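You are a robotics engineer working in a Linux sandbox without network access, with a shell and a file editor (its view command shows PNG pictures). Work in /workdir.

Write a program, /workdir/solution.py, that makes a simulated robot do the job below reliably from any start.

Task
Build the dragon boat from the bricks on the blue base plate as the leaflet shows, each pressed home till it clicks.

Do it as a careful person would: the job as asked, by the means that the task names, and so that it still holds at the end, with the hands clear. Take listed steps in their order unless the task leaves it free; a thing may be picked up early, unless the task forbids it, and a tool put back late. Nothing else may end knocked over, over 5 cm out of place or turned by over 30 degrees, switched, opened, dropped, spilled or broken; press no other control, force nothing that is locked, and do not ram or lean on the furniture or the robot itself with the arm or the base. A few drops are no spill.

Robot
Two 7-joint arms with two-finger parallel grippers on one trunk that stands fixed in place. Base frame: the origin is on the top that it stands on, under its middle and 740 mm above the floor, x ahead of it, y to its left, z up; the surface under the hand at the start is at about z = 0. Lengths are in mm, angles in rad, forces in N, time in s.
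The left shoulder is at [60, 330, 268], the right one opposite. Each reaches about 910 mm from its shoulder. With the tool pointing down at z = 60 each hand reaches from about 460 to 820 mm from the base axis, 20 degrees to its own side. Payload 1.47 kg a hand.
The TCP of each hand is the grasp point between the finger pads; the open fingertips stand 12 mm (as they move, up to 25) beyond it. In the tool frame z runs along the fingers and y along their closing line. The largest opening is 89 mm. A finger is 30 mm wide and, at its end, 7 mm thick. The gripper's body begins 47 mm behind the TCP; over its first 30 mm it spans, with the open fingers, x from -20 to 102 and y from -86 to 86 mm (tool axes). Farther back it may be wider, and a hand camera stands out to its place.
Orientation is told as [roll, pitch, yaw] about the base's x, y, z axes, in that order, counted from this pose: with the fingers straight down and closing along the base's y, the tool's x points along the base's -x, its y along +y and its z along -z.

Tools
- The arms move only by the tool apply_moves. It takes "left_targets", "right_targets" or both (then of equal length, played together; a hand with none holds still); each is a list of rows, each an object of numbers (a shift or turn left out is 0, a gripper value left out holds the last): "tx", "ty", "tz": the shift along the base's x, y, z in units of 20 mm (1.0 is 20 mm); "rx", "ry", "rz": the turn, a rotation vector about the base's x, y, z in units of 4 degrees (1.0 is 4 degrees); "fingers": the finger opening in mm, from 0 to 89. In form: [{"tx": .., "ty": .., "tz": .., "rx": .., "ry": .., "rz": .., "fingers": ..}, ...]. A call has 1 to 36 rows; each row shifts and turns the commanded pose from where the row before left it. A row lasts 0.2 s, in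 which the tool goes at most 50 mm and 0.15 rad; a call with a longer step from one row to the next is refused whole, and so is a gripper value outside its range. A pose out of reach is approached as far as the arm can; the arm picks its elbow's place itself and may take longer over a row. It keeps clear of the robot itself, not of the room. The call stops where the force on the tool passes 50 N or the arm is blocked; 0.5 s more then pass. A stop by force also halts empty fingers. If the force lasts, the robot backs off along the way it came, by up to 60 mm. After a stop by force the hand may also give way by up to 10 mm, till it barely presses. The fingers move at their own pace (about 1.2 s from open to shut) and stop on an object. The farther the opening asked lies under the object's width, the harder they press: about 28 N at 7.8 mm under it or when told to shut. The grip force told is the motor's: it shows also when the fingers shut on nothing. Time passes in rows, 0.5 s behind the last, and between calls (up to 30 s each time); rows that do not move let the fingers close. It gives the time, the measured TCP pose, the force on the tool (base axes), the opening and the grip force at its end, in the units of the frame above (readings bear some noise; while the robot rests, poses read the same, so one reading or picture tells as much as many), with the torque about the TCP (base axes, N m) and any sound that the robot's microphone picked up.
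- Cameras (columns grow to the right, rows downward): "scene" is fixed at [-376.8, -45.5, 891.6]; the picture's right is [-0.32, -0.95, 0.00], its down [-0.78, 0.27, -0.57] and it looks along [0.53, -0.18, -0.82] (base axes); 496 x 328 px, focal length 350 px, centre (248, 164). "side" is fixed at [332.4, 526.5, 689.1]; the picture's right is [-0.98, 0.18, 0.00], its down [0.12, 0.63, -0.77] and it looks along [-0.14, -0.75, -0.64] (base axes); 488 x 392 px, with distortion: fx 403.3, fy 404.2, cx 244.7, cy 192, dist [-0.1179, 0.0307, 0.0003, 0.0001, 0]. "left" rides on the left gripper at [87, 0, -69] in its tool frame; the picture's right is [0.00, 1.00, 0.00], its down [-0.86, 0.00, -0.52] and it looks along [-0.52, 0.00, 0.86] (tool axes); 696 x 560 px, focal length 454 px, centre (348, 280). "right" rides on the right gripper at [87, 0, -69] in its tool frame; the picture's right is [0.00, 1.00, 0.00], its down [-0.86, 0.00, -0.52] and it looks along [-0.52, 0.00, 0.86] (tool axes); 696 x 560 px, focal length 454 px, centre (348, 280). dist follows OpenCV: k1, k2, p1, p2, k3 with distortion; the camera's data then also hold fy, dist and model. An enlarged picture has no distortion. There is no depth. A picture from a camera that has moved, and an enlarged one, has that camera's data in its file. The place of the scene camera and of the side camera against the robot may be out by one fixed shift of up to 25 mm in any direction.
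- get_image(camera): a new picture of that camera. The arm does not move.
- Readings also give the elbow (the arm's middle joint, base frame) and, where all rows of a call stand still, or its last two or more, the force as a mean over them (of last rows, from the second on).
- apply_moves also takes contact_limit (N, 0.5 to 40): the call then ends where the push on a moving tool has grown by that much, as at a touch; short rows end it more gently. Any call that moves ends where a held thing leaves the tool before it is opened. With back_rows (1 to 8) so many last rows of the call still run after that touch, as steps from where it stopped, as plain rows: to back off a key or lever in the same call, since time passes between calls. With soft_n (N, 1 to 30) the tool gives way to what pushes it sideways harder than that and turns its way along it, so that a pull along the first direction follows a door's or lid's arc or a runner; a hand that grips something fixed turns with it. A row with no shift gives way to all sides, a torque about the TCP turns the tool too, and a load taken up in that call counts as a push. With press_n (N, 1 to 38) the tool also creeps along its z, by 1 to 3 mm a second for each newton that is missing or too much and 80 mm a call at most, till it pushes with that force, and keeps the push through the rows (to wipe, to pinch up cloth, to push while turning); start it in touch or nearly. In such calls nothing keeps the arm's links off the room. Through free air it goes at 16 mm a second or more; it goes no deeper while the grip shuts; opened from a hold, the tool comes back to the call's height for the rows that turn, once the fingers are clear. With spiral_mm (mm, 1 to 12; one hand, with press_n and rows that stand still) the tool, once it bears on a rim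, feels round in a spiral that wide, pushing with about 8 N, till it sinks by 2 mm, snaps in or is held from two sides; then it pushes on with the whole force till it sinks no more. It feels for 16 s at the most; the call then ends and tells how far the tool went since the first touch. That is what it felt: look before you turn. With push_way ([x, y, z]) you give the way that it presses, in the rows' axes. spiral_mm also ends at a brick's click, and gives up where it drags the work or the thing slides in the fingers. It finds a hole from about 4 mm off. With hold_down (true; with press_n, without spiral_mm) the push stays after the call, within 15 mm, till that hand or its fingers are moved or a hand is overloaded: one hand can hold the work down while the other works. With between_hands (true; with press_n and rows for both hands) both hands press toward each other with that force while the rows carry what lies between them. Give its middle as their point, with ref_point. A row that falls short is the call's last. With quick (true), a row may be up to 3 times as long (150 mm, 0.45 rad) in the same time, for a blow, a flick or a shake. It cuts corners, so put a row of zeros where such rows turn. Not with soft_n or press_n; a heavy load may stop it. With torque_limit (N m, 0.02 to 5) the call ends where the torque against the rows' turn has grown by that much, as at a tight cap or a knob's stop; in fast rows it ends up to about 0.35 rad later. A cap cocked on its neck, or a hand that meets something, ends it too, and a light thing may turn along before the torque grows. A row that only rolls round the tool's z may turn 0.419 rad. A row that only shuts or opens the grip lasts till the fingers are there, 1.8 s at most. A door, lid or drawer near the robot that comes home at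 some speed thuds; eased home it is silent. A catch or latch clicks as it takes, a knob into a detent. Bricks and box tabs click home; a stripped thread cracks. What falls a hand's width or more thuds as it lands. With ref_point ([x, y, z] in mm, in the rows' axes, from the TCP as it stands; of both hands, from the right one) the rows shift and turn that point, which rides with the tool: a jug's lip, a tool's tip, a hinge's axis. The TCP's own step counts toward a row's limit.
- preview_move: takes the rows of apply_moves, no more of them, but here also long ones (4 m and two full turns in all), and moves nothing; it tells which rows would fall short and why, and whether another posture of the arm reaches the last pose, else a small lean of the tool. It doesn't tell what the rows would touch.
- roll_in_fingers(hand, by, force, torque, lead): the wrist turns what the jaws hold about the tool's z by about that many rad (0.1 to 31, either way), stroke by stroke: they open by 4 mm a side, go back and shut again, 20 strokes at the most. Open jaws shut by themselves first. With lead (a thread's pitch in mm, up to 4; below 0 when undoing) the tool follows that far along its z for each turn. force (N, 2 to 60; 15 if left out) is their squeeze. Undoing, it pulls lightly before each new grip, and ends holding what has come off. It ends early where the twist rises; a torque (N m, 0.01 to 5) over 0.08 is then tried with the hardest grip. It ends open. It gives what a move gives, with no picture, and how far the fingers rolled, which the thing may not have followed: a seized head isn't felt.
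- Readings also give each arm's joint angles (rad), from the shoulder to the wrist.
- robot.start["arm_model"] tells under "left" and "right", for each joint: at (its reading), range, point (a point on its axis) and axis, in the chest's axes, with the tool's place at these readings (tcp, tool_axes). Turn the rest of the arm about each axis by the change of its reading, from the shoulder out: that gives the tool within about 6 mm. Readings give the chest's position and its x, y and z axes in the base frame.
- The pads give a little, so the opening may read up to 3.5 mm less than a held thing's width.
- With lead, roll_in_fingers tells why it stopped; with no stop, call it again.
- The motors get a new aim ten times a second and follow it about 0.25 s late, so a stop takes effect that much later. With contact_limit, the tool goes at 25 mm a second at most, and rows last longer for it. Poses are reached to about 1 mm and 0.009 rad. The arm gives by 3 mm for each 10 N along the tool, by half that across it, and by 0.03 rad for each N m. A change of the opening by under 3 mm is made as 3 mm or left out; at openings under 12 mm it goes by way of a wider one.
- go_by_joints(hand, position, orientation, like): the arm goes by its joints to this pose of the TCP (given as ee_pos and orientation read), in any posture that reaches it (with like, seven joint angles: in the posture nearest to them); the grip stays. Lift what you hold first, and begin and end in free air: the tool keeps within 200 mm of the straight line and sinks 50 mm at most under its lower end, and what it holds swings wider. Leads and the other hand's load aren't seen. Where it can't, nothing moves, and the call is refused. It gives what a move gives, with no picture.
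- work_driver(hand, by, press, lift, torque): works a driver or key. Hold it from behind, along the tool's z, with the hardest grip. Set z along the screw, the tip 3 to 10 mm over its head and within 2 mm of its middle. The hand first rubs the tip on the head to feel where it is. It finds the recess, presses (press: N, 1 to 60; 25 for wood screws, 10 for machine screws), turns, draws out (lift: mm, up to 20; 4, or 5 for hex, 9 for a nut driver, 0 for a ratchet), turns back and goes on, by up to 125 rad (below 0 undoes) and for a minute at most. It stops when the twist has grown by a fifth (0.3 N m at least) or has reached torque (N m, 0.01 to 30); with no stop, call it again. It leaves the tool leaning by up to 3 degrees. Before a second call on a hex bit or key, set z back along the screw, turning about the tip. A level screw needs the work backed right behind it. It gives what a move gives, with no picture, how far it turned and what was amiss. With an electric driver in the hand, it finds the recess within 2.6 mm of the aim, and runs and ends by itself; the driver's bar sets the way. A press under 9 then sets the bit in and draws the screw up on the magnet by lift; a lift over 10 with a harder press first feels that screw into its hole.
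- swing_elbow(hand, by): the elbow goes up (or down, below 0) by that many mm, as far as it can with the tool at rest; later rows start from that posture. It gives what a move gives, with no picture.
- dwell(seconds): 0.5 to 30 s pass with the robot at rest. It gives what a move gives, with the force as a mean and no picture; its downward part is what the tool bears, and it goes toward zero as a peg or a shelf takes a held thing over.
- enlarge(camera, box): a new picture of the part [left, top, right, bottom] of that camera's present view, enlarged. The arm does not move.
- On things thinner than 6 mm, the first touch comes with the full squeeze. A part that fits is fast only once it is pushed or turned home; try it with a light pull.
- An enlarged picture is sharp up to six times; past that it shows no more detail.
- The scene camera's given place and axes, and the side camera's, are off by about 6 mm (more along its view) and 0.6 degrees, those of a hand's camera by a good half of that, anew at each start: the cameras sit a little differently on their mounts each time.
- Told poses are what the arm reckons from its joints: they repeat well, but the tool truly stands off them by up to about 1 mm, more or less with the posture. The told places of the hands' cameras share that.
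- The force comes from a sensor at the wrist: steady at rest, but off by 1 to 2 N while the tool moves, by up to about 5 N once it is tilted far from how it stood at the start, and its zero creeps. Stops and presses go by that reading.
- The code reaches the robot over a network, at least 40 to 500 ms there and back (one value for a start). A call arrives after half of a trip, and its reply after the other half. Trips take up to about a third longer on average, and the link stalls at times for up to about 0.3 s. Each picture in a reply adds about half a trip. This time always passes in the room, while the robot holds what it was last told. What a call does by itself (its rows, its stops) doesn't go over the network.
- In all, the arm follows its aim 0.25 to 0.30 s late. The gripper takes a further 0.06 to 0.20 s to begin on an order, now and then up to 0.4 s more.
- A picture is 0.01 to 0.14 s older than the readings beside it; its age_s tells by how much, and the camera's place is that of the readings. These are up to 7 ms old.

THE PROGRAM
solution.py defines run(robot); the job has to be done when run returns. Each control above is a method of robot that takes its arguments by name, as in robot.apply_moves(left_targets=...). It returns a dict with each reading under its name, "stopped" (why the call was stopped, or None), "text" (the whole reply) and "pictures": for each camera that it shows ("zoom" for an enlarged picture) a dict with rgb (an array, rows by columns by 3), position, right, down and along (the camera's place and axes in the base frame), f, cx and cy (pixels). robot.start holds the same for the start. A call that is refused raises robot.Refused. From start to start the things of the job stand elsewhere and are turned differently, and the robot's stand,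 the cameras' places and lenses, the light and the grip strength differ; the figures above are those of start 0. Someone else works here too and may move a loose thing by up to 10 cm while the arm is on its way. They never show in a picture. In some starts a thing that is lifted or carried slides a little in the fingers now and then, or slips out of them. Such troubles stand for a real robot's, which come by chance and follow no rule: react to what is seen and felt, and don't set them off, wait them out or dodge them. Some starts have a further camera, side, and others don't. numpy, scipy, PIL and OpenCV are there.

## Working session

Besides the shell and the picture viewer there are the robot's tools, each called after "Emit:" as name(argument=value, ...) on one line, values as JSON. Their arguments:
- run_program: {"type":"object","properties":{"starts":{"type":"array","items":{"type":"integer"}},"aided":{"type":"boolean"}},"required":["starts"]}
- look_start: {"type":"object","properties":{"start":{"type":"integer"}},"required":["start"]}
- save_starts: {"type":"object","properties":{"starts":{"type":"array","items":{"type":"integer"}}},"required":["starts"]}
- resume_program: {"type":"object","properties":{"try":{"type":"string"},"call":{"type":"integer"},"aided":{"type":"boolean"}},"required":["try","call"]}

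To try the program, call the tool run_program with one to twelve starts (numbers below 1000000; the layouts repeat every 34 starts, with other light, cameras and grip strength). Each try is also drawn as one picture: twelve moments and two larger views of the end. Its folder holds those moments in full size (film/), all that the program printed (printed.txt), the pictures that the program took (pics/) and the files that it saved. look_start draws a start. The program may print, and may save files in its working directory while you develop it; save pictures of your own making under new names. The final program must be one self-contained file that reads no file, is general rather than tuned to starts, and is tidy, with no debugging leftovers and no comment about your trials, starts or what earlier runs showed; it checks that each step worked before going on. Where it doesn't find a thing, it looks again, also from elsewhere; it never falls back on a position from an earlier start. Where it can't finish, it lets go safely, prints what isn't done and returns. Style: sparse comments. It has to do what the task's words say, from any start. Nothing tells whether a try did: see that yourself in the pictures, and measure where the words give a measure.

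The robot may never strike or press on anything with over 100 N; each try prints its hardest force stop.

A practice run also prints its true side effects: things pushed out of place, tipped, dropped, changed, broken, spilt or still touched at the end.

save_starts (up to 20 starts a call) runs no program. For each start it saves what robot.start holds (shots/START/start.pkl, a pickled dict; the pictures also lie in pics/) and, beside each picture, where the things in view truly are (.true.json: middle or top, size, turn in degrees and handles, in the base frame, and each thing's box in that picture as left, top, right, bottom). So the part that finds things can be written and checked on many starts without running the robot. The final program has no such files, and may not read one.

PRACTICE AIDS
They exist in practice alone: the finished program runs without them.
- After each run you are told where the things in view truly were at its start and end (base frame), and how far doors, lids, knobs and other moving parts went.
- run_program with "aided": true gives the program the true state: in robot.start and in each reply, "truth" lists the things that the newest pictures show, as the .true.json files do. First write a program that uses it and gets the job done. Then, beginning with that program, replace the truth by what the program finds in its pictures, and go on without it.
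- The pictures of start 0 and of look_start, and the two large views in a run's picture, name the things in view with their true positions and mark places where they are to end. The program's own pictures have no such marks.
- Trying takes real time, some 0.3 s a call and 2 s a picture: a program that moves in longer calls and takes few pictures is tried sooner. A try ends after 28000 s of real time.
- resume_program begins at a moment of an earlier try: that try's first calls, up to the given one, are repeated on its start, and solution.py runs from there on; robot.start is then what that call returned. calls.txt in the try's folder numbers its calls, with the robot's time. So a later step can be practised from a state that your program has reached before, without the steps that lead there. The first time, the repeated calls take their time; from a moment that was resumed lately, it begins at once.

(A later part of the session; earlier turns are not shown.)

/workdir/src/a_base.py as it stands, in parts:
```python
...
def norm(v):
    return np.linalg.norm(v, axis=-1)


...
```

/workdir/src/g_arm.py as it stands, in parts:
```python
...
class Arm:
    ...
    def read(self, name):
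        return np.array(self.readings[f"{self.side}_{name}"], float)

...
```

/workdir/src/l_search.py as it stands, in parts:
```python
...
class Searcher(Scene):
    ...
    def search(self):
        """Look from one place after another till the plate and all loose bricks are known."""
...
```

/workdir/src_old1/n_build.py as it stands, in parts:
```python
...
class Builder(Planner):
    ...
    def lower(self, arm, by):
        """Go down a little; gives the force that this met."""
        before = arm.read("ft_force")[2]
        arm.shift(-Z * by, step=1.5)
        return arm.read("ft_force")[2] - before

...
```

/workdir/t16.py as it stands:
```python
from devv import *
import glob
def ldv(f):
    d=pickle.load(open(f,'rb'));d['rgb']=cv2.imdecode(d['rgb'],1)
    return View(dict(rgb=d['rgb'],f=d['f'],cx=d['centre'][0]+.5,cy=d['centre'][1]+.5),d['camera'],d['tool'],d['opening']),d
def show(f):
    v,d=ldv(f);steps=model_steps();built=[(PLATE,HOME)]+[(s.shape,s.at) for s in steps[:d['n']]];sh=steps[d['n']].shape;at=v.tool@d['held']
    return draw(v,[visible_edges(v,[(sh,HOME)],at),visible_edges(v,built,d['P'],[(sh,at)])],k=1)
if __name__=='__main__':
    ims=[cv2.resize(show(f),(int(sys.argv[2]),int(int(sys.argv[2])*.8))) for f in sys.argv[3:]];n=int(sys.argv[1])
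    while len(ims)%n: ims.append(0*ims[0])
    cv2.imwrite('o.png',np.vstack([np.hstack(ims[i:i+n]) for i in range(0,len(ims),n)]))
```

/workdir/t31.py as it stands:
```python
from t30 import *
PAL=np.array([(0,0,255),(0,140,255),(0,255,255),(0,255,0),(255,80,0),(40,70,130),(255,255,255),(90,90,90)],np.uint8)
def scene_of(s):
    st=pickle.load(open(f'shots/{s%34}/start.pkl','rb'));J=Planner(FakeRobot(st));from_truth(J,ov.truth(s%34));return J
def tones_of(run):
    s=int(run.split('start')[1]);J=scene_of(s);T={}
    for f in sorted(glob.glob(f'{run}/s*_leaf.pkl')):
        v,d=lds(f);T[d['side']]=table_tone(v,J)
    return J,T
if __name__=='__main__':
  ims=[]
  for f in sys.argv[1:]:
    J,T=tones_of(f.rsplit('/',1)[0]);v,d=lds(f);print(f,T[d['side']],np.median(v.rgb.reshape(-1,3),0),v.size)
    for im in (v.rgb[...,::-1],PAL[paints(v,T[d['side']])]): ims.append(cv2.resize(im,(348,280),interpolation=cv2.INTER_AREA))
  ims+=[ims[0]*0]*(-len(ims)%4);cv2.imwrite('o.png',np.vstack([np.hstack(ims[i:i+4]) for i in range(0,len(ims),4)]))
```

```bash
cd /workdir && awk 'NR>=165 && NR<=216' runs/043_start140/log.txt | tr -s ' ' | cut -c1-220; echo ...; awk 'NR>=217 && NR<=400' runs/043_start140/log.txt | grep -v -e ' go ' -e dump | tr -s ' ' | cut -c1-200 | head -70
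```

```text
STEP red two-by-three right 2.17 [ -0. -0. 29.94 127.28 -127.28 -0. ]
 go right [ 1.14 0.5 0. 1.75 -0. 0.9 1.34]
 fits red two-by-three t0 z9 42 a0.91; red two-by-three t0 z9 37 a0.91; red two-by-three t180 z10 7 a0.53;
brick [-0.82 1.57 -0.17 0. 0. 0.03] 0.91
grip 47.50 27.1
load [-0.76 -0. -0.24 -0.13 0.1 0.3 ] 0.78 47.50
 go right [ 0.94 -0.09 0. 2.44 0.01 0.81 -1.6 ]
load [-0.03 0. 0.03 0.04 0.05 0.03] 0.82 47.50
model [ 0.37 -0.98 -0.06 -0.17 0.47 0.12] 0.94 -1521.29
load [-0.06 0.01 0.04 0.09 -0.1 0.12] 0.78 47.50
 error [-0.21 -0.18 27.27 0.31 -0.33 -0.37] 0.86
 kept 15
load [ 0.22 -0.03 -0.19 -0.08 0.21 -0.14] 0.82 47.50
 error [ 0.32 -0.37 6.77 0.13 0.1 0.2 ] 0.88
 kept 16
align 3 [-0.51 0.11 -0. ] [-0.3 -0.4 0.4]
load [-0.05 0.03 0.05 0.12 -0.04 0.11] 0.83 47.50
 error [ 0.38 -0.03 7.5 0.76 1.22 0.11] 0.88
 kept 17
align 2 [0.17 0. 0. ] [ 0. -0.2 -0.3]
load [ 0.01 -0.02 -0.01 -0.1 -0.01 -0.07] 0.78 47.50
 error [-0.18 -0.14 6.15 -1.03 -0.02 0.17] 0.87
 kept 18
touch 2.80 [-0.15 -0.04 -2.7 ]
load [-0.02 -0. 0.01 -0.02 0.08 -0.02] 0.80 47.50
 error [-0.03 0.23 3.29 -1.1 0.09 0.18] 0.86
 kept 19
STARTED at 0
straighten [-0.7 -0.85 -0. ] [0.06 0.15 0. ]
 ! right apply_moves t=340 ['heard: click'] [294.1 -9. 55.8] 47.50
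push 7(2,0.3) 11(3,0.1) 10(3,0.1) 13(2,0.1) 18(5,0.2) 6(1,0.1) 3(1,1.9) 0(0,1.5) | 0 1.99 [-0.98 -0.8 -0.17]
STEP yellow round right 9.07 [ 0. 23.37 34.05 107.68 -107.68 33.31]
 go right [ 1.03 0.06 0.07 2.45 0.72 0.96 -2.37]
 fits yellow round t0 z10 23 a0.84; yellow round t0 z10 21 a0.84; yellow round t0 z10 20 a0.84;
brick [-1.52 1.52 0.36 0. 0. 0.1 ] 0.84
grip 29.90 27.7
load [ 0.03 -0.03 -0.16 0.07 -0.4 0.37] 0.76 29.90
 go right [ 0.4 0.28 0.16 2.05 0.57 1.14 -2.31]
load [ 0.23 -0.19 -0.28 -0.56 0.15 -0.32] 0.79 29.90
model [ 0.95 -0.65 0.31 0.21 -0.12 0.17] 0.95 -1772.04
load [-0.3 -0.02 0.25 -0.2 0.39 -0.35] 0.81 29.90
 error [ 0.38 -0.5 27.48 -0.13 0.19 0.18] 0.70
 kept 20
load [-0.02 0.03 0.03 -0.02 0.13 -0.17] 0.81 29.50
 error [ 0.03 -0.28 6.67 -0.24 0.37 0.29] 0.68
 kept 21
align 0 [-0.13 0.03 -0. ] [0. 0.1 0.2]
load [ 0.19 -0.1 -0.15 -0.14 -0.27 0.21] 0.80 29.50
 error [ 0.18 -0.05 5.77 0.2 -0.17 0.03] 0.67
 kept 22
TROUBLE the brick slipped out of the fingers
 go right [0.7 0.1 0. 1. 0. 1.89 0. ]
...
 fits yellow round t33 z17 -0 a0.09; yellow round t71 z19 -0 a0.14; yellow round t50 z17 -0 a0.22;
 fits yellow round t43 z17 -0 a0.11; yellow round t38 z15 -0 a0.11; yellow round t120 z20 -0 a0.15;
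 fits yellow round t117 z19 -1 a0.13; yellow round t91 z15 -1 a0.11; yellow round t119 z21 -1 a0.11;
 fits yellow round t43 z17 -0 a0.09; yellow round t46 z16 -0 a0.12; yellow round t61 z18 -0 a0.19;
plate [ 223.27 -172.08 -0.02 -0.01 -0.02 -111.68] [0.1, 0.1] (np.float64(1.0), np.float64(0.0), np.float64(0.9896670493685419)) True
 fits yellow round t92 z26 -2 a0.25; yellow round t128 z27 -2 a0.18; yellow round t77 z23 -2 a0.23;
 fits yellow round t163 z32 -0 a0.11; yellow round t64 z23 -0 a0.10; yellow round t42 z20 -0 a0.15;
plate [ 312.62 -30.53 -0.03 -0. 0.01 -124.83] [0.06, 0.06] (np.float64(0.08058927253342081), np.float64(0.07174198310506028), np.float64(0.10763454317897372)) True
 fits yellow round t36 z17 -0 a0.07; yellow round t23 z16 -0 a0.00; yellow round t27 z15 -0 a0.02;
 fits yellow round t101 z17 -1 a0.10; yellow round t35 z18 -1 a0.12; yellow round t150 z20 -2 a0.10;
 fits yellow round t72 z18 -0 a0.11; yellow round t10 z13 -0 a0.06; yellow round t101 z13 -0 a0.14;
 fits yellow round t59 z19 -2 a0.18; yellow round t101 z18 -3 a0.22; yellow round t131 z21 -3 a0.19;
 fits yellow round t154 z20 -2 a0.25; yellow round t63 z18 -3 a0.15; yellow round t131 z19 -3 a0.21;
 fits yellow round t93 z16 -2 a0.21; yellow round t71 z17 -3 a0.12; yellow round t56 z17 -3 a0.14;
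 fits yellow round t40 z17 -0 a0.08; yellow round t70 z18 -0 a0.10; yellow round t90 z16 -0 a0.05;
 fits yellow round t42 z17 -0 a0.09; yellow round t143 z20 -0 a0.07; yellow round t146 z19 -0 a0.12;
 fits yellow round t18 z14 -0 a0.02; yellow round t37 z18 -0 a0.04; yellow round t49 z19 -0 a0.08;
 fits yellow round t90 z16 -0 a0.11; yellow round t90 z14 -3 a0.21; yellow round t88 z17 -3 a0.20;
plate [ 332.9 -342.31 0.01 -0.01 -0.01 -138.36] [0.05, 0.06] (np.float64(0.9999285561191684), np.float64(7.144388083160678e-05), np.float64(0.9973003374578178)) True
plate [ -74.26 -585.93 -0. -0. -0. -70.23] [0.07, 0.07] (np.float64(0.0), np.float64(0.001222601601327065), np.float64(0.0)) False
plate [179.3 15.79 0.02 -0.01 0. 165.21] [0.09, 0.09] (np.float64(0.9912253374870197), np.float64(0.005763239875389408), np.float64(0.7764008620689655)) True
plate [ 96.01 -148.04 -0. 0.01 -0. -72.07] [0.11, 0.11] (np.float64(1.0), np.float64(0.0), np.float64(0.9893119572478289)) True
 fits yellow round t92 z24 -2 a0.26; yellow round t92 z26 -2 a0.24; yellow round t105 z18 -3 a0.14;
 fits yellow round t76 z20 -0 a0.18; yellow round t88 z23 -0 a0.15; yellow round t102 z27 -0 a0.21;
 fits yellow round t101 z17 -0 a0.00; yellow round t76 z17 -0 a0.00; yellow round t75 z17 -0 a0.00;
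 fits yellow round t89 z15 -0 a0.00; yellow round t113 z18 -0 a0.00; yellow round t87 z16 -0 a0.00;
TROUBLE the brick is not to be seen
plate [ 162.12 -401.25 0.01 0. 0.03 -110.81] [0.06, 0.06] (np.float64(0.03700741923881931), np.float64(0.027445099502614322), np.float64(0.08124831853645413)) False
 fits yellow round t69 z17 -0 a0.07; yellow round t73 z18 -0 a0.03; yellow round t113 z17 -0 a0.13;
 fits yellow round t70 z20 -0 a0.10; yellow round t66 z19 -0 a0.17; yellow round t60 z18 -0 a0.17;
 fits yellow round t60 z18 -0 a0.15; yellow round t73 z17 -0 a0.08; yellow round t63 z18 -0 a0.15;
 fits yellow round t6 z13 -0 a0.03; yellow round t112 z16 -0 a0.14; yellow round t76 z17 -0 a0.02;
 fits yellow round t13 z15 -1 a0.09; yellow round t161 z19 -1 a0.19; yellow round t157 z18 -2 a0.14;
 fits yellow round t70 z18 -0 a0.02; yellow round t64 z18 -0 a0.06; yellow round t88 z17 -0 a0.09;
 fits yellow round t8 z11 -0 a0.01; yellow round t50 z18 -0 a0.05; yellow round t13 z14 -0 a0.02;
 fits yellow round t65 z20 -0 a0.13; yellow round t48 z15 -0 a0.09; yellow round t54 z17 -0 a0.14;
 fits yellow round t67 z15 -0 a0.12; yellow round t158 z18 -0 a0.10; yellow round t68 z17 -0 a0.14;
 fits yellow round t157 z17 -0 a0.35; yellow round t156 z19 -0 a0.34; yellow round t79 z16 -1 a0.26;
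 fits yellow round t126 z23 -0 a0.09; yellow round t103 z16 -0 a0.13; yellow round t176 z14 -0 a0.09;
plate [ 148.22 -659.28 0.01 -0. -0. 178.78] [0.07, 0.07] (np.float64(0.6978203770454194), np.float64(0.15945888710925327), np.float64(0.2526676829268293)) True
plate [ 254.11 -93.21 -0.01 0. 0.01 -124.75] [0.06, 0.06] (np.float64(0.980601946548585), np.float64(0.004180808739238913), np.float64(0.7738127180037564)) True
REFUSED the robot refused a move: it found no way there; nothing moved [ 0.4 -0.78 0.21 1.05 0.18 1.88 0.1 ] [ 0.39 -0.78 0.21 1.05 0.19 1.88 0.1 ] [ 0.99 -1.36 0.42 1.2 0.38 1.76 0.2 ] [ 78.3 -175.6 
plate [-122.73 -118.68 -0.01 0.01 -0.02 -109.34] [0.1, 0.09] (np.float64(0.8756639048226046), np.float64(0.10218823029530487), np.float64(0.4723756906077348)) True
REFUSED the robot refused a move: it found no way there; nothing moved [ 2.17 -0.66 0.04 1.14 0.16 1.9 -0.03] [ 2.24 -0.66 0.05 1.13 0.11 1.9 0. ] [ 1.78 -1.02 0.02 0.91 0.19 1.87 0.03] [ -86.1 -223.9
 ! right go_by_joints t=922 ['heard: pop, thud, thud, thud'] stopped (right hand): the held thing left the tool; the commanded pose is now the measured one [ 378.1 -370.8 694.1] 0.00
BLOCKED the arm was stopped on its way: stopped (right hand): the held thing left the tool; the commanded pose is now the measured one [ 2.8 -0.3 0. 1.35 0. 1.94 0. ]
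 fits yellow round t71 z18 -0 a0.15; yellow round t124 z19 -0 a0.13; yellow round t58 z16 -0 a0.14;
 fits yellow round t78 z18 0 a0.40; yellow round t68 z16 0 a0.61; yellow round t103 z17 -0 a0.29;
plate [ 346.29 -482.56 -1.03 -0.33 0.28 8.93] [0.64, 0.72] (np.float64(0.5897977519498394), np.float64(0.03195251567517969), np.float64(0.0)) True
model [-0.02 -0.05 -0.97 -0.39 0.3 -0.01] 0.68 -346.97
 fits yellow round t8 z36 27 a0.92; yellow round t0 z10 5 a0.59; yellow round t0 z10 4 a0.57;
found yellow round [ 346.29 -482.32 26.46 -1.31 7.65 8.94] 0.92
model [ 0. 0. -0. -0.39 0.3 0. ] 0.77 -346.98
TURN yellow round right 3.34 31.80 [ 342.32 -479.28 59.01 175.62 -20.8 -9.43] [ 305.07 34.2 43.84 -149.13 -99.65 -1.49] (array([ 0., 0., -1.]), array([ 0., 0., -1.]))
model [ 2.36 1.45 1.47 -0.35 -0.23 -0.06] 0.82 0.00
 fits yellow round t7 z38 28 a0.89; yellow round t180 z14 1 a0.50; yellow round t180 z14 1 a0.44;
brick [ 1.79 1.32 1.88 -0.03 -0.52 -0.23] 0.89
grip 31.70 28.0
load [-0.22 -0.03 0.31 -0.19 -0.33 -0.09] 0.79 31.70
load [-0.05 -0.02 0.06 -0.05 -0.01 -0.09] 0.86 31.70
 ! right apply_moves t=995 [] stopped in row 2 (right hand): the force on the tool changed by as much as was asked; the commanded pose now l [305.3 34.4 59.6] 31.70
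down [308.24 41.62 27.05 -0.05 0.12 90.04] [-0.6 -0.6 -0.7]
SEAT red two-by-three 1
model [ 3. -5.66 -2.37 0. 0. -0.17] 0.00 1774.64
model [ 2.11 -21.31 -1.33 0. 0. -0.22] 0.00 2108.99
TROUBLE the plate is not where it was
plate [311.47 38.84 -1.34 -0.52 0.15 90.02] [0.72, 0.64] (np.float64(0.5860615502817141), np.float64(0.03538500939047294), np.float64(0.0)) True
SEAT red two-by-three 1
```

```bash
cd /workdir && python - <<'E'
import glob,re,os
import numpy as np
tot=0
for f in sorted(glob.glob('runs/*/log.txt')):
    L=open(f).read().split('\n');k=None;picks=0;ev=[]
    for i,l in enumerate(L):
        if l.startswith('grip'): k=0;picks+=1;inj=False
        if l.startswith('INJECT'): inj=True
        if l.lower().startswith('load') and k is not None:
            k+=1
            try:
                v=np.array(re.search(r'\[(.*?)\]',l).group(1).split(),float)
            except Exception: continue
            if np.linalg.norm(v[:3])>2.5 or np.linalg.norm(v[3:])>4: ev.append((k,v.round(0).astype(int).tolist()))
        if ('slipped' in l or 'left the tool' in l) and k is not None and not inj: ev.append((k,'SLIP',l[:70]))
    tot+=picks
    if ev: print(f.split('/')[1],picks,ev[:6])
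print(tot)
E
```

```text
015_start1 11 [(2, [0, 1, -3, -3, -1, 0]), (3, [-1, -1, 2, -1, 0, 0]), (5, [2, -1, -3, 0, 2, -1]), (5, [1, 0, 3, -1, -7, 0])]
019_start1 13 [(6, [1, 0, 1, 0, -5, 0]), (3, [2, 0, -2, 0, 0, 0]), (4, [1, 1, -2, 0, 0, 0]), (6, [2, 2, -1, 0, 0, 0])]
019_start5 13 [(5, [3, 1, 3, 0, -1, 1]), (2, [-2, -2, 0, 0, 0, 0]), (3, [-1, -1, -2, 0, 0, 0]), (4, [2, 2, -2, 0, 0, 0]), (5, [1, 1, -2, 0, 0, 0]), (6, [2, 2, -2, 0, 0, 0])]
026_start3 6 [(3, [-3, 0, 3, 1, 1, 0]), (6, [-2, 0, 2, -1, 0, 0]), (7, [2, 0, -2, 1, -1, -1]), (9, [3, 1, -3, 0, 0, -1]), (10, [-3, -1, 3, 0, 0, 0]), (11, [2, 0, -2, 0, 0, 0])]
033_start2 9 [(2, [2, 0, 0, 1, -6, 1])]
034_start2 8 [(8, 'SLIP', "   ! right apply_moves t=553 ['heard: pop'] stopped in row 2 (right ha")]
037_start4 2 [(1, 'SLIP', '   ! left go_by_joints t=101 [] stopped (left hand): the held thing le'), (1, 'SLIP', 'TROUBLE the brick slipped out of the fingers')]
042_start102 16 [(1, [-1, 0, 4, 0, 0, 0])]
043_start137 19 [(1, [0, 0, -1, 0, 4, 0])]
043_start140 7 [(5, 'SLIP', 'TROUBLE the brick slipped out of the fingers'), (5, 'SLIP', "   ! right go_by_joints t=922 ['heard: pop, thud, thud, thud'] stopped"), (5, 'SLIP', 'BLOCKED the arm was stopped on its way: stopped (right hand): the held')]
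043_start147 9 [(3, [3, -1, -2, -2, -6, 0])]
043_start150 7 [(2, [0, 0, 3, 0, 0, 0]), (2, [0, 0, 6, 0, -2, 0])]
043_start155 23 [(0, 'SLIP', '   ! left apply_moves t=595 [] stopped in row 1 (left hand): the held '), (1, [2, -1, -2, 0, 1, 0])]
335
```

```bash
cd /workdir && n=$(grep -n RELAY runs/043_start155/log.txt | head -1 | cut -d: -f1); awk -v n=$n 'NR>=n-3 && NR<=n+62' runs/043_start155/log.txt | tr -s ' ' | cut -c1-230; grep -n -B12 -A3 'held thing' runs/037_start4/log.txt | tr -s ' '| cut -c1-200
```

```text
straighten [-0.57 -0.48 0. ] [-0.05 0.37 -0. ]
 ! right apply_moves t=511 ['heard: click'] [399.3 129.3 57.2] 15.60
push 4(1,0.1) 4(1,0.2) 4(1,0.2) 4(0,0.1) 7(1,0.3) 3(1,0.3) 3(1,1.1) 1(1,0.5) | 0 1.79 [-0.48 -0.45 -0.4 ]
RELAY left 22.75 inf [ 23.37 -0. 31.05 -171.96 0. 53.19]
 go left [-0.13 -0.32 -0.04 2.82 0.14 1.23 0.17]
 fits green slope t1 z10 17 a0.79; green slope t1 z10 17 a0.79; green slope t0 z10 16 a0.71;
brick [ 6.75 -8.11 0.71 -0.08 -0.58 0.02] 0.79
 dump 17 moved
TROUBLE the brick is not as it was seen before
STEP green slope left 12.01 [ 23.37 0. 34.05 -0. -145.62 -0. ]
 go left [ 0.44 -0.39 -0.61 2.8 -0.03 1.22 -2.78]
 fits green slope t1 z10 21 a0.85; green slope t0 z10 19 a0.87; green two-by-two t0 z9 3 a0.42;
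brick [ 1.43 -0.03 -0.71 -0. 0. -0.06] 0.85
grip 0.00 20.4
TROUBLE the fingers did not get the brick
 go left [ 0.35 -0.7 0. 1.7 0. 1.99 0. ]
 dump 18 out
 dump 19 zoomplate
plate [ 437.04 140.57 0.01 -0.07 0.07 -111.38] [0.95, 0.72] (np.float64(0.13750512200487797), np.float64(0.015537341587786312), np.float64(0.0)) False
 dump 20 zoom
 fits green slope t0 z10 19 a0.90; green two-by-two t0 z10 6 a0.48; green slope t0 z10 0 a0.36;
found green slope [164.08 296.13 0.06 0. 0. 24.24] 0.90
RELAY left 21.59 inf [ 23.37 -0. 31.05 -171.96 0. 53.19]
 go left [-0.12 -0.3 -0.04 2.8 0.15 1.23 0.18]
 fits green slope t0 z10 17 a0.74; green slope t0 z10 15 a0.74; green two-by-two t0 z10 6 a0.47;
brick [ 1.73 -3.15 0.82 0. 0. -0.01] 0.74
 ! left apply_moves t=595 [] stopped in row 1 (left hand): the held thing left the tool; the commanded pose is now the measured one [188.6 303.9 32.8] 0.00
grip 0.00 15.1
TROUBLE the fingers did not get the brick
 go left [ 1.4 -0.7 0. 1.7 0. 1.99 0. ]
 dump 21 out
 dump 22 zoomplate
plate [ 440.07 141.6 0.64 0.16 0.16 -111.54] [0.94, 0.63] (np.float64(0.4129950040926924), np.float64(0.044723249315532475), np.float64(0.0)) True
 dump 23 zoom
 fits green slope t0 z10 20 a0.93; green slope t0 z10 5 a0.50; green slope t180 z14 -2 a0.29;
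found green slope [161.59 303.6 0.03 0. 0. 31.67] 0.93
RELAY left 22.67 inf [ 23.37 -0. 31.05 -171.96 0. 53.19]
 go left [-0.23 -0.33 -0.04 2.83 0.16 1.23 0.19]
 fits green slope t0 z10 19 a0.80; green slope t0 z10 17 a0.80; green two-by-two t0 z10 6 a0.48;
brick [-3.09 -3.52 0.86 0. 0. 0.38] 0.80
grip 31.60 27.3
LOAD [ 2.06 -1. -1.99 -0.3 0.94 -0.19] 0.96 31.60
 go left [-0.53 0.58 -0. 1.61 -0. 1.55 -0.01]
load [ 0.05 -0.08 -0.17 -0.09 0.29 -0.19] 0.96 31.60
 ! left apply_moves t=632 [] stopped in row 3 (left hand): the force on the tool changed by as much as was asked; the commanded pose now li [412.7 537.2 31.7] 31.60
down [394.84 528.19 1.62 -0.09 -0.06 29.89] [ 1. -0.2 0.5]
STEP green slope left 1.62 [ 0. 0. 31.57 180. -0. 0. ]
 go left [-0.53 -0.06 -0. 2.51 0. 0.69 -0.01]
 fits green slope t0 z10 22 a0.84; green slope t0 z10 19 a0.84; green two-by-two t0 z10 7 a0.49;
brick [-3.73 -0.76 0.09 -0. -0. -0.53] 0.84
grip 31.60 27.9
load [ 0.57 -0.05 -0.17 -0.08 -0.03 0.23] 0.80 31.60
 go left [ 0.27 -0.04 0. 2.32 0. 0.87 -1.68]
load [ 0.83 -0.06 -0.44 -0.23 -1.37 -0.27] 0.74 31.60
model [1.98 1.14 0.46 0.02 0.34 0.05] 0.92 -500.71
load [-0.8 0.05 0.45 0.1 1.12 0.11] 0.73 31.60
 error [-0.01 0.85 25.88 0.12 -1.53 -0.26] 0.86
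 kept 32
load [ 0.06 0.01 -0.08 0.07 0.17 0.03] 0.75 31.60
 error [-0.53 0.04 6.35 0.04 -0.07 0.19] 0.88
 kept 33
align 0 [-0.07 0.17 -0. ] [-0.1 0. 0.1]
load [ 0.26 -0.13 -0.16 -0.57 -0.26 -0.7 ] 0.75 31.60
 error [-0.39 -0.11 5.59 -0.54 0.19 0.86] 0.88
 kept 34
touch 1.98 [-0.21 0.36 -2.5 ]
9-heading [10.88 10.93]
10-STEP red two-by-four right 1.66 [ 0. 0. 31.57 0. 180. 0. ]
11- go right [ 1.09 0.95 -0. 0.98 -0. 1.21 -1.47]
12-brick [-0.85 0.83 0.35 0.05 -0.02 -0.07] 0.82
13-grip 0.00 20.3
14-TROUBLE the fingers did not get the brick
15-STEP red two-by-four left 1.75 [ 0. 0. 31.57 180. -0. 0. ]
16- go left [-0.24 -0.27 0. 2.72 0. 0.69 -0.36]
17-brick [ 0.55 -0.03 -0.32 -0. -0.08 -0.49] 0.87
18-grip 31.50 25.0
19-load [-0.04 -0. -0.32 -0. -0.14 0.01] 0.79 31.50
20- go left [ 0.75 -0.08 -0. 2.49 0. 0.73 -1.43]
21: ! left go_by_joints t=101 [] stopped (left hand): the held thing left the tool; the commanded pose is now the measured one [345.6 62.3 116.2] 0.00
22-TROUBLE the brick slipped out of the fingers
23- go left [ 0. -0.3 0. 1.35 0. 1.94 0. ]
24-lookout left [ 0.01 -0.3 -0.01 1.36 0. 1.94 0. ] 536
```

```bash
cd /workdir && cat src/h_model.py src/b_shapes.py
```

```text
# The leaflet's bricks in order: name, column and row of the middle, level, quarter turns.
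LEAFLET = [
    ("red two-by-four", 3.5, 2.5, 0, 0), ("red two-by-four", 7.5, 2.5, 0, 0),
    ("red two-by-three", 1, 2.5, 1, 0), ("red two-by-three", 9, 2.5, 1, 0),
    ("yellow round", 5.5, 2.5, 1, 0),
    ("brown one-by-six", 3, 2.5, 1, 1), ("brown one-by-six", 7, 2.5, 1, 1),
    ("green slope", 0.5, 2.5, 2, 0),
    ("green two-by-two", 9.5, 2.5, 2, 0),
    ("green two-by-three", 10, 2.5, 3, 0),
    ("orange slope", 8.5, 2.5, 4, 2),
    ("white round", 10, 2, 4, 0), ("white round", 10, 3, 4, 0),
]
LEANS = ((0,), (-0.2, 0.2), (-0.4, 0.4), (-0.6, 0.6), (-0.85, 0.85))
TIP_HALF = 16.0


class Grip:
    """A way to hold or press a brick: the tool's pose in the brick's frame, and what speaks against it."""

    def __init__(self, tool, width, cost=0.0, span=None, tipping=None):
        self.tool, self.width, self.cost, self.span, self.tipping = tool, width, cost, span, tipping
        self.by_stud = width == 2 * STUD_R


def grip_at(point, heading, lean, width, cost):
    """The grip with the fingertips at a point, leaning about their closing line; below 0 the camera comes low."""
    cost += 6 * abs(lean) + 8 * max(0, lean - 0.3) + 35 * max(0, -lean - 0.2)
    tips = flat(*point + Z * (TIP_HALF - 4) * np.sin(abs(lean)), heading)
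    return Grip(tips @ pose(axes=turn(Y * lean) @ DOWN) @ pose(-Z * tip_reach(width)), width, cost)


def body_grips(shape, middle, leans, widest, height):
    """Ways to hold a brick by two sides, near a point of it, with the fingertips at a height."""
    found = []
    for quarter in range(4):
        across = quarter % 2
        length, width = shape.half[across], 2 * shape.half[1 - across]
        if width > widest or (across and shape.form == "slope"):
            continue
        along = turn(Z * quarter * np.pi / 2) @ X
        for offset in (0, -9.5, 9.5, -35, 35):
            place = middle @ along + offset
            if abs(place) < length + 2 and (abs(offset) < 10 or length > 40):
                cost = abs(offset) / 12 + 0.5 * (offset < -10) + 0.02 * (width - 16) - 0.01 * length
                found += [grip_at(place * along + Z * height, quarter * np.pi / 2, lean, width, cost) for lean in leans]
    return found


class Step:
    """One brick of the model: its place on the plate, and the studs that take it."""

    def __init__(self, entry, earlier):
        name, column, row, level, quarters = self.entry = entry
        self.name, self.shape = name, SHAPES[name]
        self.at = flat((column - 5.5) * PITCH, (row - 2.5) * PITCH, PLATE_TALL + level * TALL, quarters * np.pi / 2)
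        back = inverse(self.at)
        studs = np.concatenate([carry(back, PLATE.studs)] + [carry(back @ step.at, step.shape.studs) for step in earlier])
        studs -= Z * STUD_TALL
        self.support = studs[(np.abs(studs) < np.r_[self.shape.half, 1]).all(1)]
        self.bearing = self.support.mean(0)
        beside = [carry(back @ step.at, step.shape.cells) for step in earlier] + [np.zeros((0, 3))]
        offsets = (self.shape.cells[:, None] - np.concatenate(beside)).reshape(-1, 3)
        offsets = offsets[np.abs(norm(offsets) - PITCH) < 1]
        self.crowded, self.away = len(offsets) > 0, np.sign(offsets.sum(0).round())
        self.on = [step for step in earlier if step.carries(self)]
        self.weak = len(self.support) < len(self.shape.cells)
        # The studs under which there is no gap all the way down to the plate.
        firm = [carry(back @ step.at, step.firm + Z * TALL) for step in self.on] or [self.support]
        self.firm = self.support[norm(self.support[:, None] - np.concatenate(firm)).min(1) < 1]
        # Pressing a brick down would lever off one under it that reaches far out past its own studs.
        levers = [(self.bearing - carry(back @ step.at, step.bearing)) * [1, 1, 0] for step in self.on if len(step.support) < 3]
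        self.overhang = sum((unit(lever) for lever in levers if norm(lever) > 20), 0 * Z)
        self.overhung = self.overhang.any()

    def carries(self, step):
        studs = carry(inverse(self.at) @ step.at, step.support)
        return (norm(studs[:, None] + Z * STUD_TALL - self.shape.studs) < 1).any()

    def covers(self, step):
        """Whether this brick lies over the studs that hold another."""
        point = carry(inverse(self.at) @ step.at, step.bearing)
        return point[2] < -1 and (np.abs(point[:2]) < self.shape.half + 1).all()

    def grips(self, leans):
        """Ways to hold the brick while it is set down; the smallest is held by its stud."""
        if len(self.shape.cells) > 1:
            return body_grips(self.shape, self.bearing, [lean for lean in leans if -0.5 < lean < 0.7], 50, 7.0)
        return [grip_at(turn(Z * heading) @ (11, 0, TALL - 17 * max(0, lean)), heading, lean, 2 * STUD_R, 6 * abs(lean))
                for heading in np.arange(8) * np.pi / 4 for lean in leans if abs(lean) < 0.3]

    def presses(self, leans):
        """Ways to press on the brick's studs with shut fingers, best on those that stand firm."""
        firm = self.firm if len(self.firm) else self.support
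        top, found = firm.mean(0) + Z * (TALL + STUD_TALL), []
        soft = self.shape.cells[norm(self.shape.cells[:, None] - firm).min(1) > 1]
        for heading, lean, aside in grid(np.arange(8) * np.pi / 4, leans, [0, -3.5, 3.5]):
            for offset in [-np.sign(lean) * (TIP_HALF - 4) * np.cos(lean)] if lean else [0, -9, 9]:
                tips = flat(*top, heading) @ pose((offset, aside, 0))
                reach = np.abs(carry(inverse(tips), soft) - X * (lean != 0) * -offset)[:, :2]
                levered = (reach < [STUD_R + TIP_HALF * (lean == 0), STUD_R + 7]).all(1).sum()
                found.append(grip_at(tips[:3, 3], heading, lean, 0.0, abs(offset) / 9 + abs(aside) / 2 + 1.5 * levered))
        return found

    def pinches(self):
        """Ways to squeeze the brick and the one under it together, from an upper edge to the far lower one."""
        found, half = [], self.shape.half[1]
        for side, flip, lean, tilt in grid([1, -1], [1, -1], [0.62, 0.54, 0.72], [0, -0.25, 0.25, -0.45, 0.45]):
            along = np.array([0, -side * np.sin(lean), -np.cos(lean)])
            across = np.array([0, -side * np.cos(lean), np.sin(lean)])
            tops = [(0, -side * half, TALL), (0, -side * (PITCH / 2 + STUD_R), TALL + STUD_TALL)]
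            lower = np.array([-4, side * half, -TALL])
            width = ((tops - lower) @ across).max()
            middle = pose(lower + across * (width / 2 + 1), np.c_[np.cross(flip * across, along), flip * across, along])
            tool = middle @ pose(axes=turn(Y * tilt)) @ pose(Z * (8.5 - tip_reach(width)))
            found.append(Grip(tool, width + 12 - 10 * abs(tilt), 25 * abs(lean - 0.62) + 14 * abs(tilt), width))
        return found


def variants(shape, at):
    """The poses that a brick can't be told apart in."""
    count = 12 if len(shape.cells) == 1 else shape.symmetry
    return [at @ flat(0, 0, 0, k * 2 * np.pi / count) for k in range(count)]


def leaflet_blocks(leaflet, shoulders):
    """The leaflet on its stand, the wall behind it and the ends of the table."""
    along = carry(inverse(leaflet), shoulders)[:, 0]
    page = leaflet @ PAGE
    return [block(page, (-214, -4, -8), (214, 312, 9)), block(leaflet, (-214, -20, 0), (214, 100, 150)),
            block(leaflet, (-1500, 105, 0), (1500, 900, WALL_TALL)),
            block(leaflet, (-1500, -1500, 0), (min(-650, along.min() - 165), 900, WALL_TALL)),
            block(leaflet, (max(760, along.max() + 250), -1500, 0), (1500, 600, 400))]


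WALL_TALL = 520.0
PAGE = pose((0, -97, 2), turn(X * np.radians(60)))
class Shape:
    """A convex body with studs; the origin is the middle of its underside."""

    def __init__(self, colour, nx, ny, form="box", tall=TALL):
        self.colour, self.form, self.tall = colour, form, tall
        self.half = np.array([nx, ny]) * PITCH / 2 - PLAY
        self.symmetry = 1 if form == "slope" else 4 if nx == ny else 2
        a, b = self.half
        if form == "round":
            rim = circle(40) * a
            self.corners = np.r_[rim, rim + Z * tall]
        else:
            side = [(-a, 0), (a, 0), (-a, tall)]
            side += [(0, tall), (a, LIP)] if form == "slope" else [(a, tall)]
            self.corners = np.array([(x, y, z) for x, z in side for y in (-b, b)], float)
        self.cells = grid(np.arange(nx) - (nx - 1) / 2, np.arange(ny) - (ny - 1) / 2, [0]) * PITCH
        self.studs = self.cells[:ny if form == "slope" else None] + Z * (tall + STUD_TALL)
        self.outline = np.r_[self.corners, (self.studs[:, None] + circle(8) * STUD_R).reshape(-1, 3)]
        self.middle = Z * tall / 2
        hull = ConvexHull(self.corners)
        self.planes = np.unique(hull.equations.round(5), axis=0)
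        self._sample_edges(hull)

    def _sample_edges(self, hull):
        """Each sample: point, tangent, the normals of its two faces, and its bright side if known."""
        rows = []
        for i, (face, beside) in enumerate(zip(hull.simplices, hull.neighbors)):
            for k, j in enumerate(beside):
                n1, n2 = hull.equations[i, :3], hull.equations[j, :3]
                if j < i or n1 @ n2 > 0.9999:
                    continue
                start, end = self.corners[np.delete(face, k)] - (n1 + n2) * BEVEL * (1 - n1 @ n2)
                count = max(1, int(norm(end - start) / 2))
                rows += [(start + (end - start) * (s + 0.5) / count, unit(end - start), n1, n2, 0 * Z)
                         for s in range(count)]
        for stud in self.studs:
            for out in circle(12 if len(self.studs) > 20 else 24):
                along = np.cross(Z, out)
                rows += [(stud + out * STUD_R, along, Z, Z, -out), (stud + out * BORE_R, along, Z, Z, out)]
        self.samples = np.array(rows)
        self.tumbled = np.r_[self.samples[norm(self.samples[:, 4]) == 0], self._hidden_edges()]

    def _hidden_edges(self):
        """What shows of a brick that is not upright: its studs from the side, and the rim of its hollow."""
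        rows, outs = [], circle(16)
        for stud in self.studs:
            for out, following in zip(outs, np.roll(outs, 1, 0)):
                along = np.cross(Z, out)
                rows += [(stud + out * STUD_R, along, Z, out, 0 * Z), (stud + out * BORE_R, along, Z, Z, 0 * Z)]
                rows += [(stud + unit(out + following) * STUD_R - Z * z, Z, out, following, 0 * Z) for z in (1, 3)]
        for point, along, first, second, _ in self.samples:
            inner = point - (first + second + Z) * WALL
            if min(first[2], second[2]) < -0.99 and (np.abs(inner[:2]) < self.half - WALL + 0.1).all():
                rows.append((inner, along, -Z, -Z, 0 * Z))
        return rows

    def hides(self, points, eye, margin):
        """Which points (own frame) lie behind the body or a stud, seen from eye."""
        hidden = ray_hits(self.planes, points, eye, margin)
        top = self.studs[0, 2]
        if eye[2] > top:
            for level in (top, top - STUD_TALL / 2):
                share = (level - points[:, 2]) / np.maximum(eye[2] - points[:, 2], 1e-6)
                at = (points + (eye - points) * share[:, None])[:, :2]
                first, last = self.studs[0, :2], self.studs[-1, :2]
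                nearest = np.clip(first + np.round((at - first) / PITCH) * PITCH, first, last)
                hidden |= (points[:, 2] < level - 0.5) & (norm(at - nearest) < STUD_R + 0.6)
        return hidden


def ray_hits(planes, points, eye, margin=0.0):
    """Which lines from points to eye pass through the convex solid, grown by margin."""
    start = points @ planes[:, :3].T + planes[:, 3] - margin
    rate = planes[:, :3] @ eye + planes[:, 3] - margin - start
    rate = np.where(np.abs(rate) < 1e-9, 1e-9, rate)
    cross = -start / rate
    enter = np.where(rate < 0, cross, 0).max(1).clip(0)
    leave = np.where(rate > 0, cross, 1).min(1).clip(None, 1)
    return enter < leave


def box_planes(low, high):
    return np.c_[np.r_[np.eye(3), -np.eye(3)], np.r_[-np.array(high, float), low]]


PLATE = Shape("blue", 12, 6, tall=PLATE_TALL)
SHAPES = {
    "red two-by-four": Shape("red", 4, 2),
    "red two-by-three": Shape("red", 3, 2),
    "yellow round": Shape("yellow", 2, 2, "round"),
    "brown one-by-six": Shape("brown", 6, 1),
    "green slope": Shape("green", 2, 2, "slope"),
    "green two-by-two": Shape("green", 2, 2),
    "green two-by-three": Shape("green", 3, 2),
    "orange slope": Shape("orange", 2, 2, "slope"),
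    "white round": Shape("white", 1, 1, "round"),
}
```

```bash
cd /workdir && cat t38.py; cat t24.py; cat t35.py; ls runs/043_start137/*.pkl | tail -3;  grep -n -A12 'INJECT orange' runs/043_start137/log.txt | tr -s ' ' | cut -c1-200; grep -n -A14 'INJECT white round .425' runs/043_start155/log.txt | tr -s ' ' | cut -c1-200; grep -n -A22 'INJECT' runs/043_start144/log.txt | tr -s ' ' | cut -c1-200
```

```text
from t35 import *
rnd=np.random.default_rng(int(sys.argv[1]))
for name,sh in SHAPES.items():
  for rest in rests(sh)[1:4]+rests(sh)[5:6]:
    s=int(rnd.choice([x for x in range(34) if x!=25]));J=scene_of(s);b=J.loose[rnd.integers(13)];J.loose.remove(b)
    b=Brick(name,flat(*b.at[:2,3],0,rnd.uniform(0,6.3))@rest);out=[];t0=time.time()
    for k in range(4):
        if b.ready: break
        J.loose.append(b);take,down=J.turn_plan(b);J.loose.remove(b)
        if not take.arm:
            gs=[p.grip for p in J.turnings(b,b.at)];tk=[len(J.pickings(a,b,[Plan(g.cost,grip=g) for g in gs],[b.at])) for a in J.arms]
            out.append(f'NONE {b.middle.round()} {carry(inverse(J.leaflet),b.middle).round()} grips {len(gs)} takes {tk}');break
        g=take.grip;ln=lambda T:np.arctan2(T[2,0],-T[2,2])
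        out.append('w%.0f %.1f>%.1f res%.0f c%.0f'%(g.width,ln(b.at@g.tool),ln(down.at@g.tool),np.degrees(np.arccos(np.clip(g.tipping[0]@g.tipping[1],-1,1))),take.cost))
        b=Brick(name,rest_near(sh,resting(sh,g.tipping[1],down.at)))
    if 'NONE' in out[-1] or len(sys.argv)<3 or len(out)>2: print(name[:16],(-rest[2,:3]).round(1),s,'|'.join(out),'%.0fs'%(time.time()-t0))
from t16 import *
g=Shape.__init__.__globals__
def lds(f):
    d=pickle.load(open(f,'rb'));d['rgb']=cv2.imdecode(d['rgb'],1)
    v=View(dict(rgb=d['rgb'],f=d['f'],cx=d['centre'][0]+.5,cy=d['centre'][1]+.5),d['camera'],d['tool'],d['opening']);v.screens=d.get('screens',[]);return v,d
if __name__=='__main__':
  v0,d0=ldv('runs/033_start2/v029.pkl')
  for lip in (6.2,6.4,6.6,6.72,6.85,7.0,7.2):
    g['LIP']=lip;sh=Shape('green',2,2,'slope');out=[]
    for k in (29,30,31,33,35,37):
        v,d=ldv(f'runs/033_start2/v{k:03d}.pkl')
        at,a,n=refine(v,[(sh,HOME)],v.tool@d0['held'],(5,5,5,.03,.03,.03),reaches=(1.2,1,.8,.6,.5,.5,.5,.5))
        e=visible_edges(v,[(sh,HOME)],at);nn,miss,w=find_edges(v,e,4);miss/=v.scale(at[:3,3])
        out.append((a,np.sqrt((w*np.minimum(miss,.25)**2).sum()/w.sum()),*carry(inverse(v.tool),at[:3,3]),*np.degrees(turn_of(inverse(v.tool@d0['held'])@at))))
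    print(lip,np.mean(out,0),np.std(out,0)[2:], '%.3f'%np.mean(out,0)[1])
from t31 import *
G=lying_fits.__globals__
def job(f):
    v,d=lds(f);s=int(f.split('start')[1].split('/')[0]);J=scene_of(s);S=d['state'];J.leaflet,J.plate=S['leaflet'],S['plate'];J.done=[]
    for e in S['done']: J.done.append(Step([x for x in LEAFLET if x==e][0],J.done))
    J.loose=[Brick(n,at) for n,at in S['loose']];J.plate_known=True;a=J.arms[0];a.table=d['table'];return v,d,J,a
CASES=[(2,23,'green'),(2,26,'brown'),(2,32,'yellow'),(2,35,'red'),(2,38,'white'),(2,41,'brown'),(2,42,'brown'),(2,43,'brown'),(2,46,'brown'),(9,26,'yellow'),(9,32,'orange'),(9,36,'white'),(9,39,'white'),(9,42,'brown'),(9,45,'brown'),(9,48,'green')]
if __name__=='__main__':
  ims=[]
  for k in [int(x) for x in sys.argv[1:]] or range(len(CASES)):
    s,n,col=CASES[k];f=glob.glob(f'runs/041_start{s}/s{n:03d}*')[0];v,d,J,a=job(f);c=v.on_level(v.size/2,12)
    t=min([t for t in d['truth'] if col in t['name']],key=lambda t:norm(v.project(np.array(t['centre'],float))-v.size/2))
    L=[];G['note']=lambda *a:L.append(' '.join(map(str,a[1:]))) if 'fits' in a[0] else None
    t0=time.time();r=J.identify(a,v,col,c)
    print(k,s,n,'true',t['centre'],t['tilt'],'|',None if r is None else (carry(r.at,Z*11.7).round(),round(np.degrees(tilt_of(r.at)))),'%.0fs'%(time.time()-t0),L and L[0].replace('two-by-','').replace('one-by-','').replace(col+' ',''))
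    im=np.ascontiguousarray(v.rgb[...,::-1])
    for sh,at in J.parts(): cv2.polylines(im,[hull_of(v,sh,at).astype(np.int32)],True,(255,255,0),1)
    if r:
        for p in v.project(visible_edges(v,[(r.shape,r.at)],HOME,J.parts())[:,0]): cv2.circle(im,tuple(p.round().astype(int).tolist()),2,(255,0,255),-1)
    ims.append(cv2.resize(im,(348,280),interpolation=cv2.INTER_AREA))
  ims+=[ims[0]*0]*(-len(ims)%4);cv2.imwrite('o.png',np.vstack([np.hstack(ims[i:i+4]) for i in range(0,len(ims),4)]))
runs/043_start137/v043.pkl
runs/043_start137/v044.pkl
runs/043_start137/v045.pkl
507:INJECT orange slope [300.4 17. 192. ]
508-TROUBLE the brick slipped out of the fingers
509- go right [0.7 0.1 0. 1. 0. 1.89 0. ]
510- dump 42 out
511- dump 43 zoomplate
512-plate [299.47 54.32 -0.17 0.06 -0.03 -90.32] [0.94, 0.47] (np.float64(0.39164794608472403), np.float64(0.05985237483953787), np.float64(0.0)) True
513- dump 44 zoom
514- fits orange slope t140 z8 15 a0.80; orange slope t180 z14 2 a0.42; orange slope t180 z14 2 a0.42;
515-found orange slope [452.43 89.98 15.71 90.55 113.24 -33.26] 0.80
516-TROUBLE no hand can take up the fallen brick
517- go right [1.4 0.1 0. 1. 0. 1.89 0. ]
518- dump 45 out
519- dump 46 zoomplate
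589:INJECT white round [425.7 58.2 205.2]
590-TROUBLE the brick slipped out of the fingers
591- go left [ 0.7 -0.3 0. 1.35 0. 1.94 0. ]
592- dump 42 out
593- dump 43 zoomplate
594-plate [ 435.75 141.35 0.37 -0.05 0.43 -111.25] [0.87, 0.41] (np.float64(0.4729479662880176), np.float64(0.054891901795529496), np.float64(0.0)) True
595- dump 44 zoom
596-model [ 0. -0.06 0.89 -0.33 0.22 0.05] 0.62 -391.34
597- fits white round t90 z8 7 a0.77; white round t90 z8 5 a0.68; white round t90 z8 5 a0.68;
598-found white round [485.76 91.13 7.87 -46.4 -96.67 96.67] 0.77
599-model [-0. 0. -0. -0.33 0.22 0. ] 0.62 -391.34
600-TROUBLE no hand can take up the fallen brick
601- go left [0. 0.1 0. 1. 0. 1.89 0. ]
602- dump 45 out
603- dump 46 zoomplate
64:INJECT red two-by-four [370. -45.1 112.4]
65-['left_ft_force: [-0.7, 0.8, 0.6]', 'left_mean force: [-0.65, 0.9, 0.66]', 'left_gripper_force: 0.1', 'right_ft_force: [0.1, 0.2, -0.4]', 'right_mean force: [-0.12, 0.21, -0.4]', 'right_gripper_for
66-TROUBLE the brick slipped out of the fingers
67- go right [1.05 0.1 0. 1. 0. 1.89 0. ]
68- dump 20 out
69- dump 21 zoomplate
70-plate [355.61 -21.3 -0.12 0.04 -0.04 126.42] [0.85, 0.85] (np.float64(0.8513706793802145), np.float64(0.010976270451836603), np.float64(0.0)) True
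71- dump 22 zoom
72-model [ 0.05 0.09 -0.29 -0.13 0.1 0.01] 0.67 -1088.52
73- fits red two-by-three t0 z20 16 a0.74; red two-by-three t0 z10 4 a0.44; red two-by-four t0 z10 4 a0.40;
74-found red two-by-three [365.15 -38.03 10.55 -0.08 -0.36 126.68] 0.74
75-model [ 0. -0. 0.01 -0.14 0.09 -0. ] 0.76 -1088.47
76- fits red two-by-four t71 z43 5 a0.54; red two-by-four t71 z42 5 a0.54; red two-by-four t95 z45 3 a0.49;
77- go right [-0.35 -0.7 -0. 1.7 -0. 1.99 -0. ]
78- dump 23 out
79- dump 24 zoomplate
80-plate [355.05 -21.38 -0.13 -0.01 -0.02 126.46] [0.84, 0.84] (np.float64(0.7924004550625711), np.float64(0.03147516116799393), np.float64(0.0)) True
81- dump 25 zoom
82-model [ 0.12 -0.1 -0.44 -0.1 -0. -0.02] 0.80 -1404.78
83- fits red two-by-four t76 z45 0 a0.40; red two-by-four t66 z42 -0 a0.31; red two-by-four t41 z32 -0 a0.29;
84- go left [-0.35 -0.7 -0. 1.35 -0. 1.94 -0. ]
85- dump 26 out
86- dump 27 zoomplate
```

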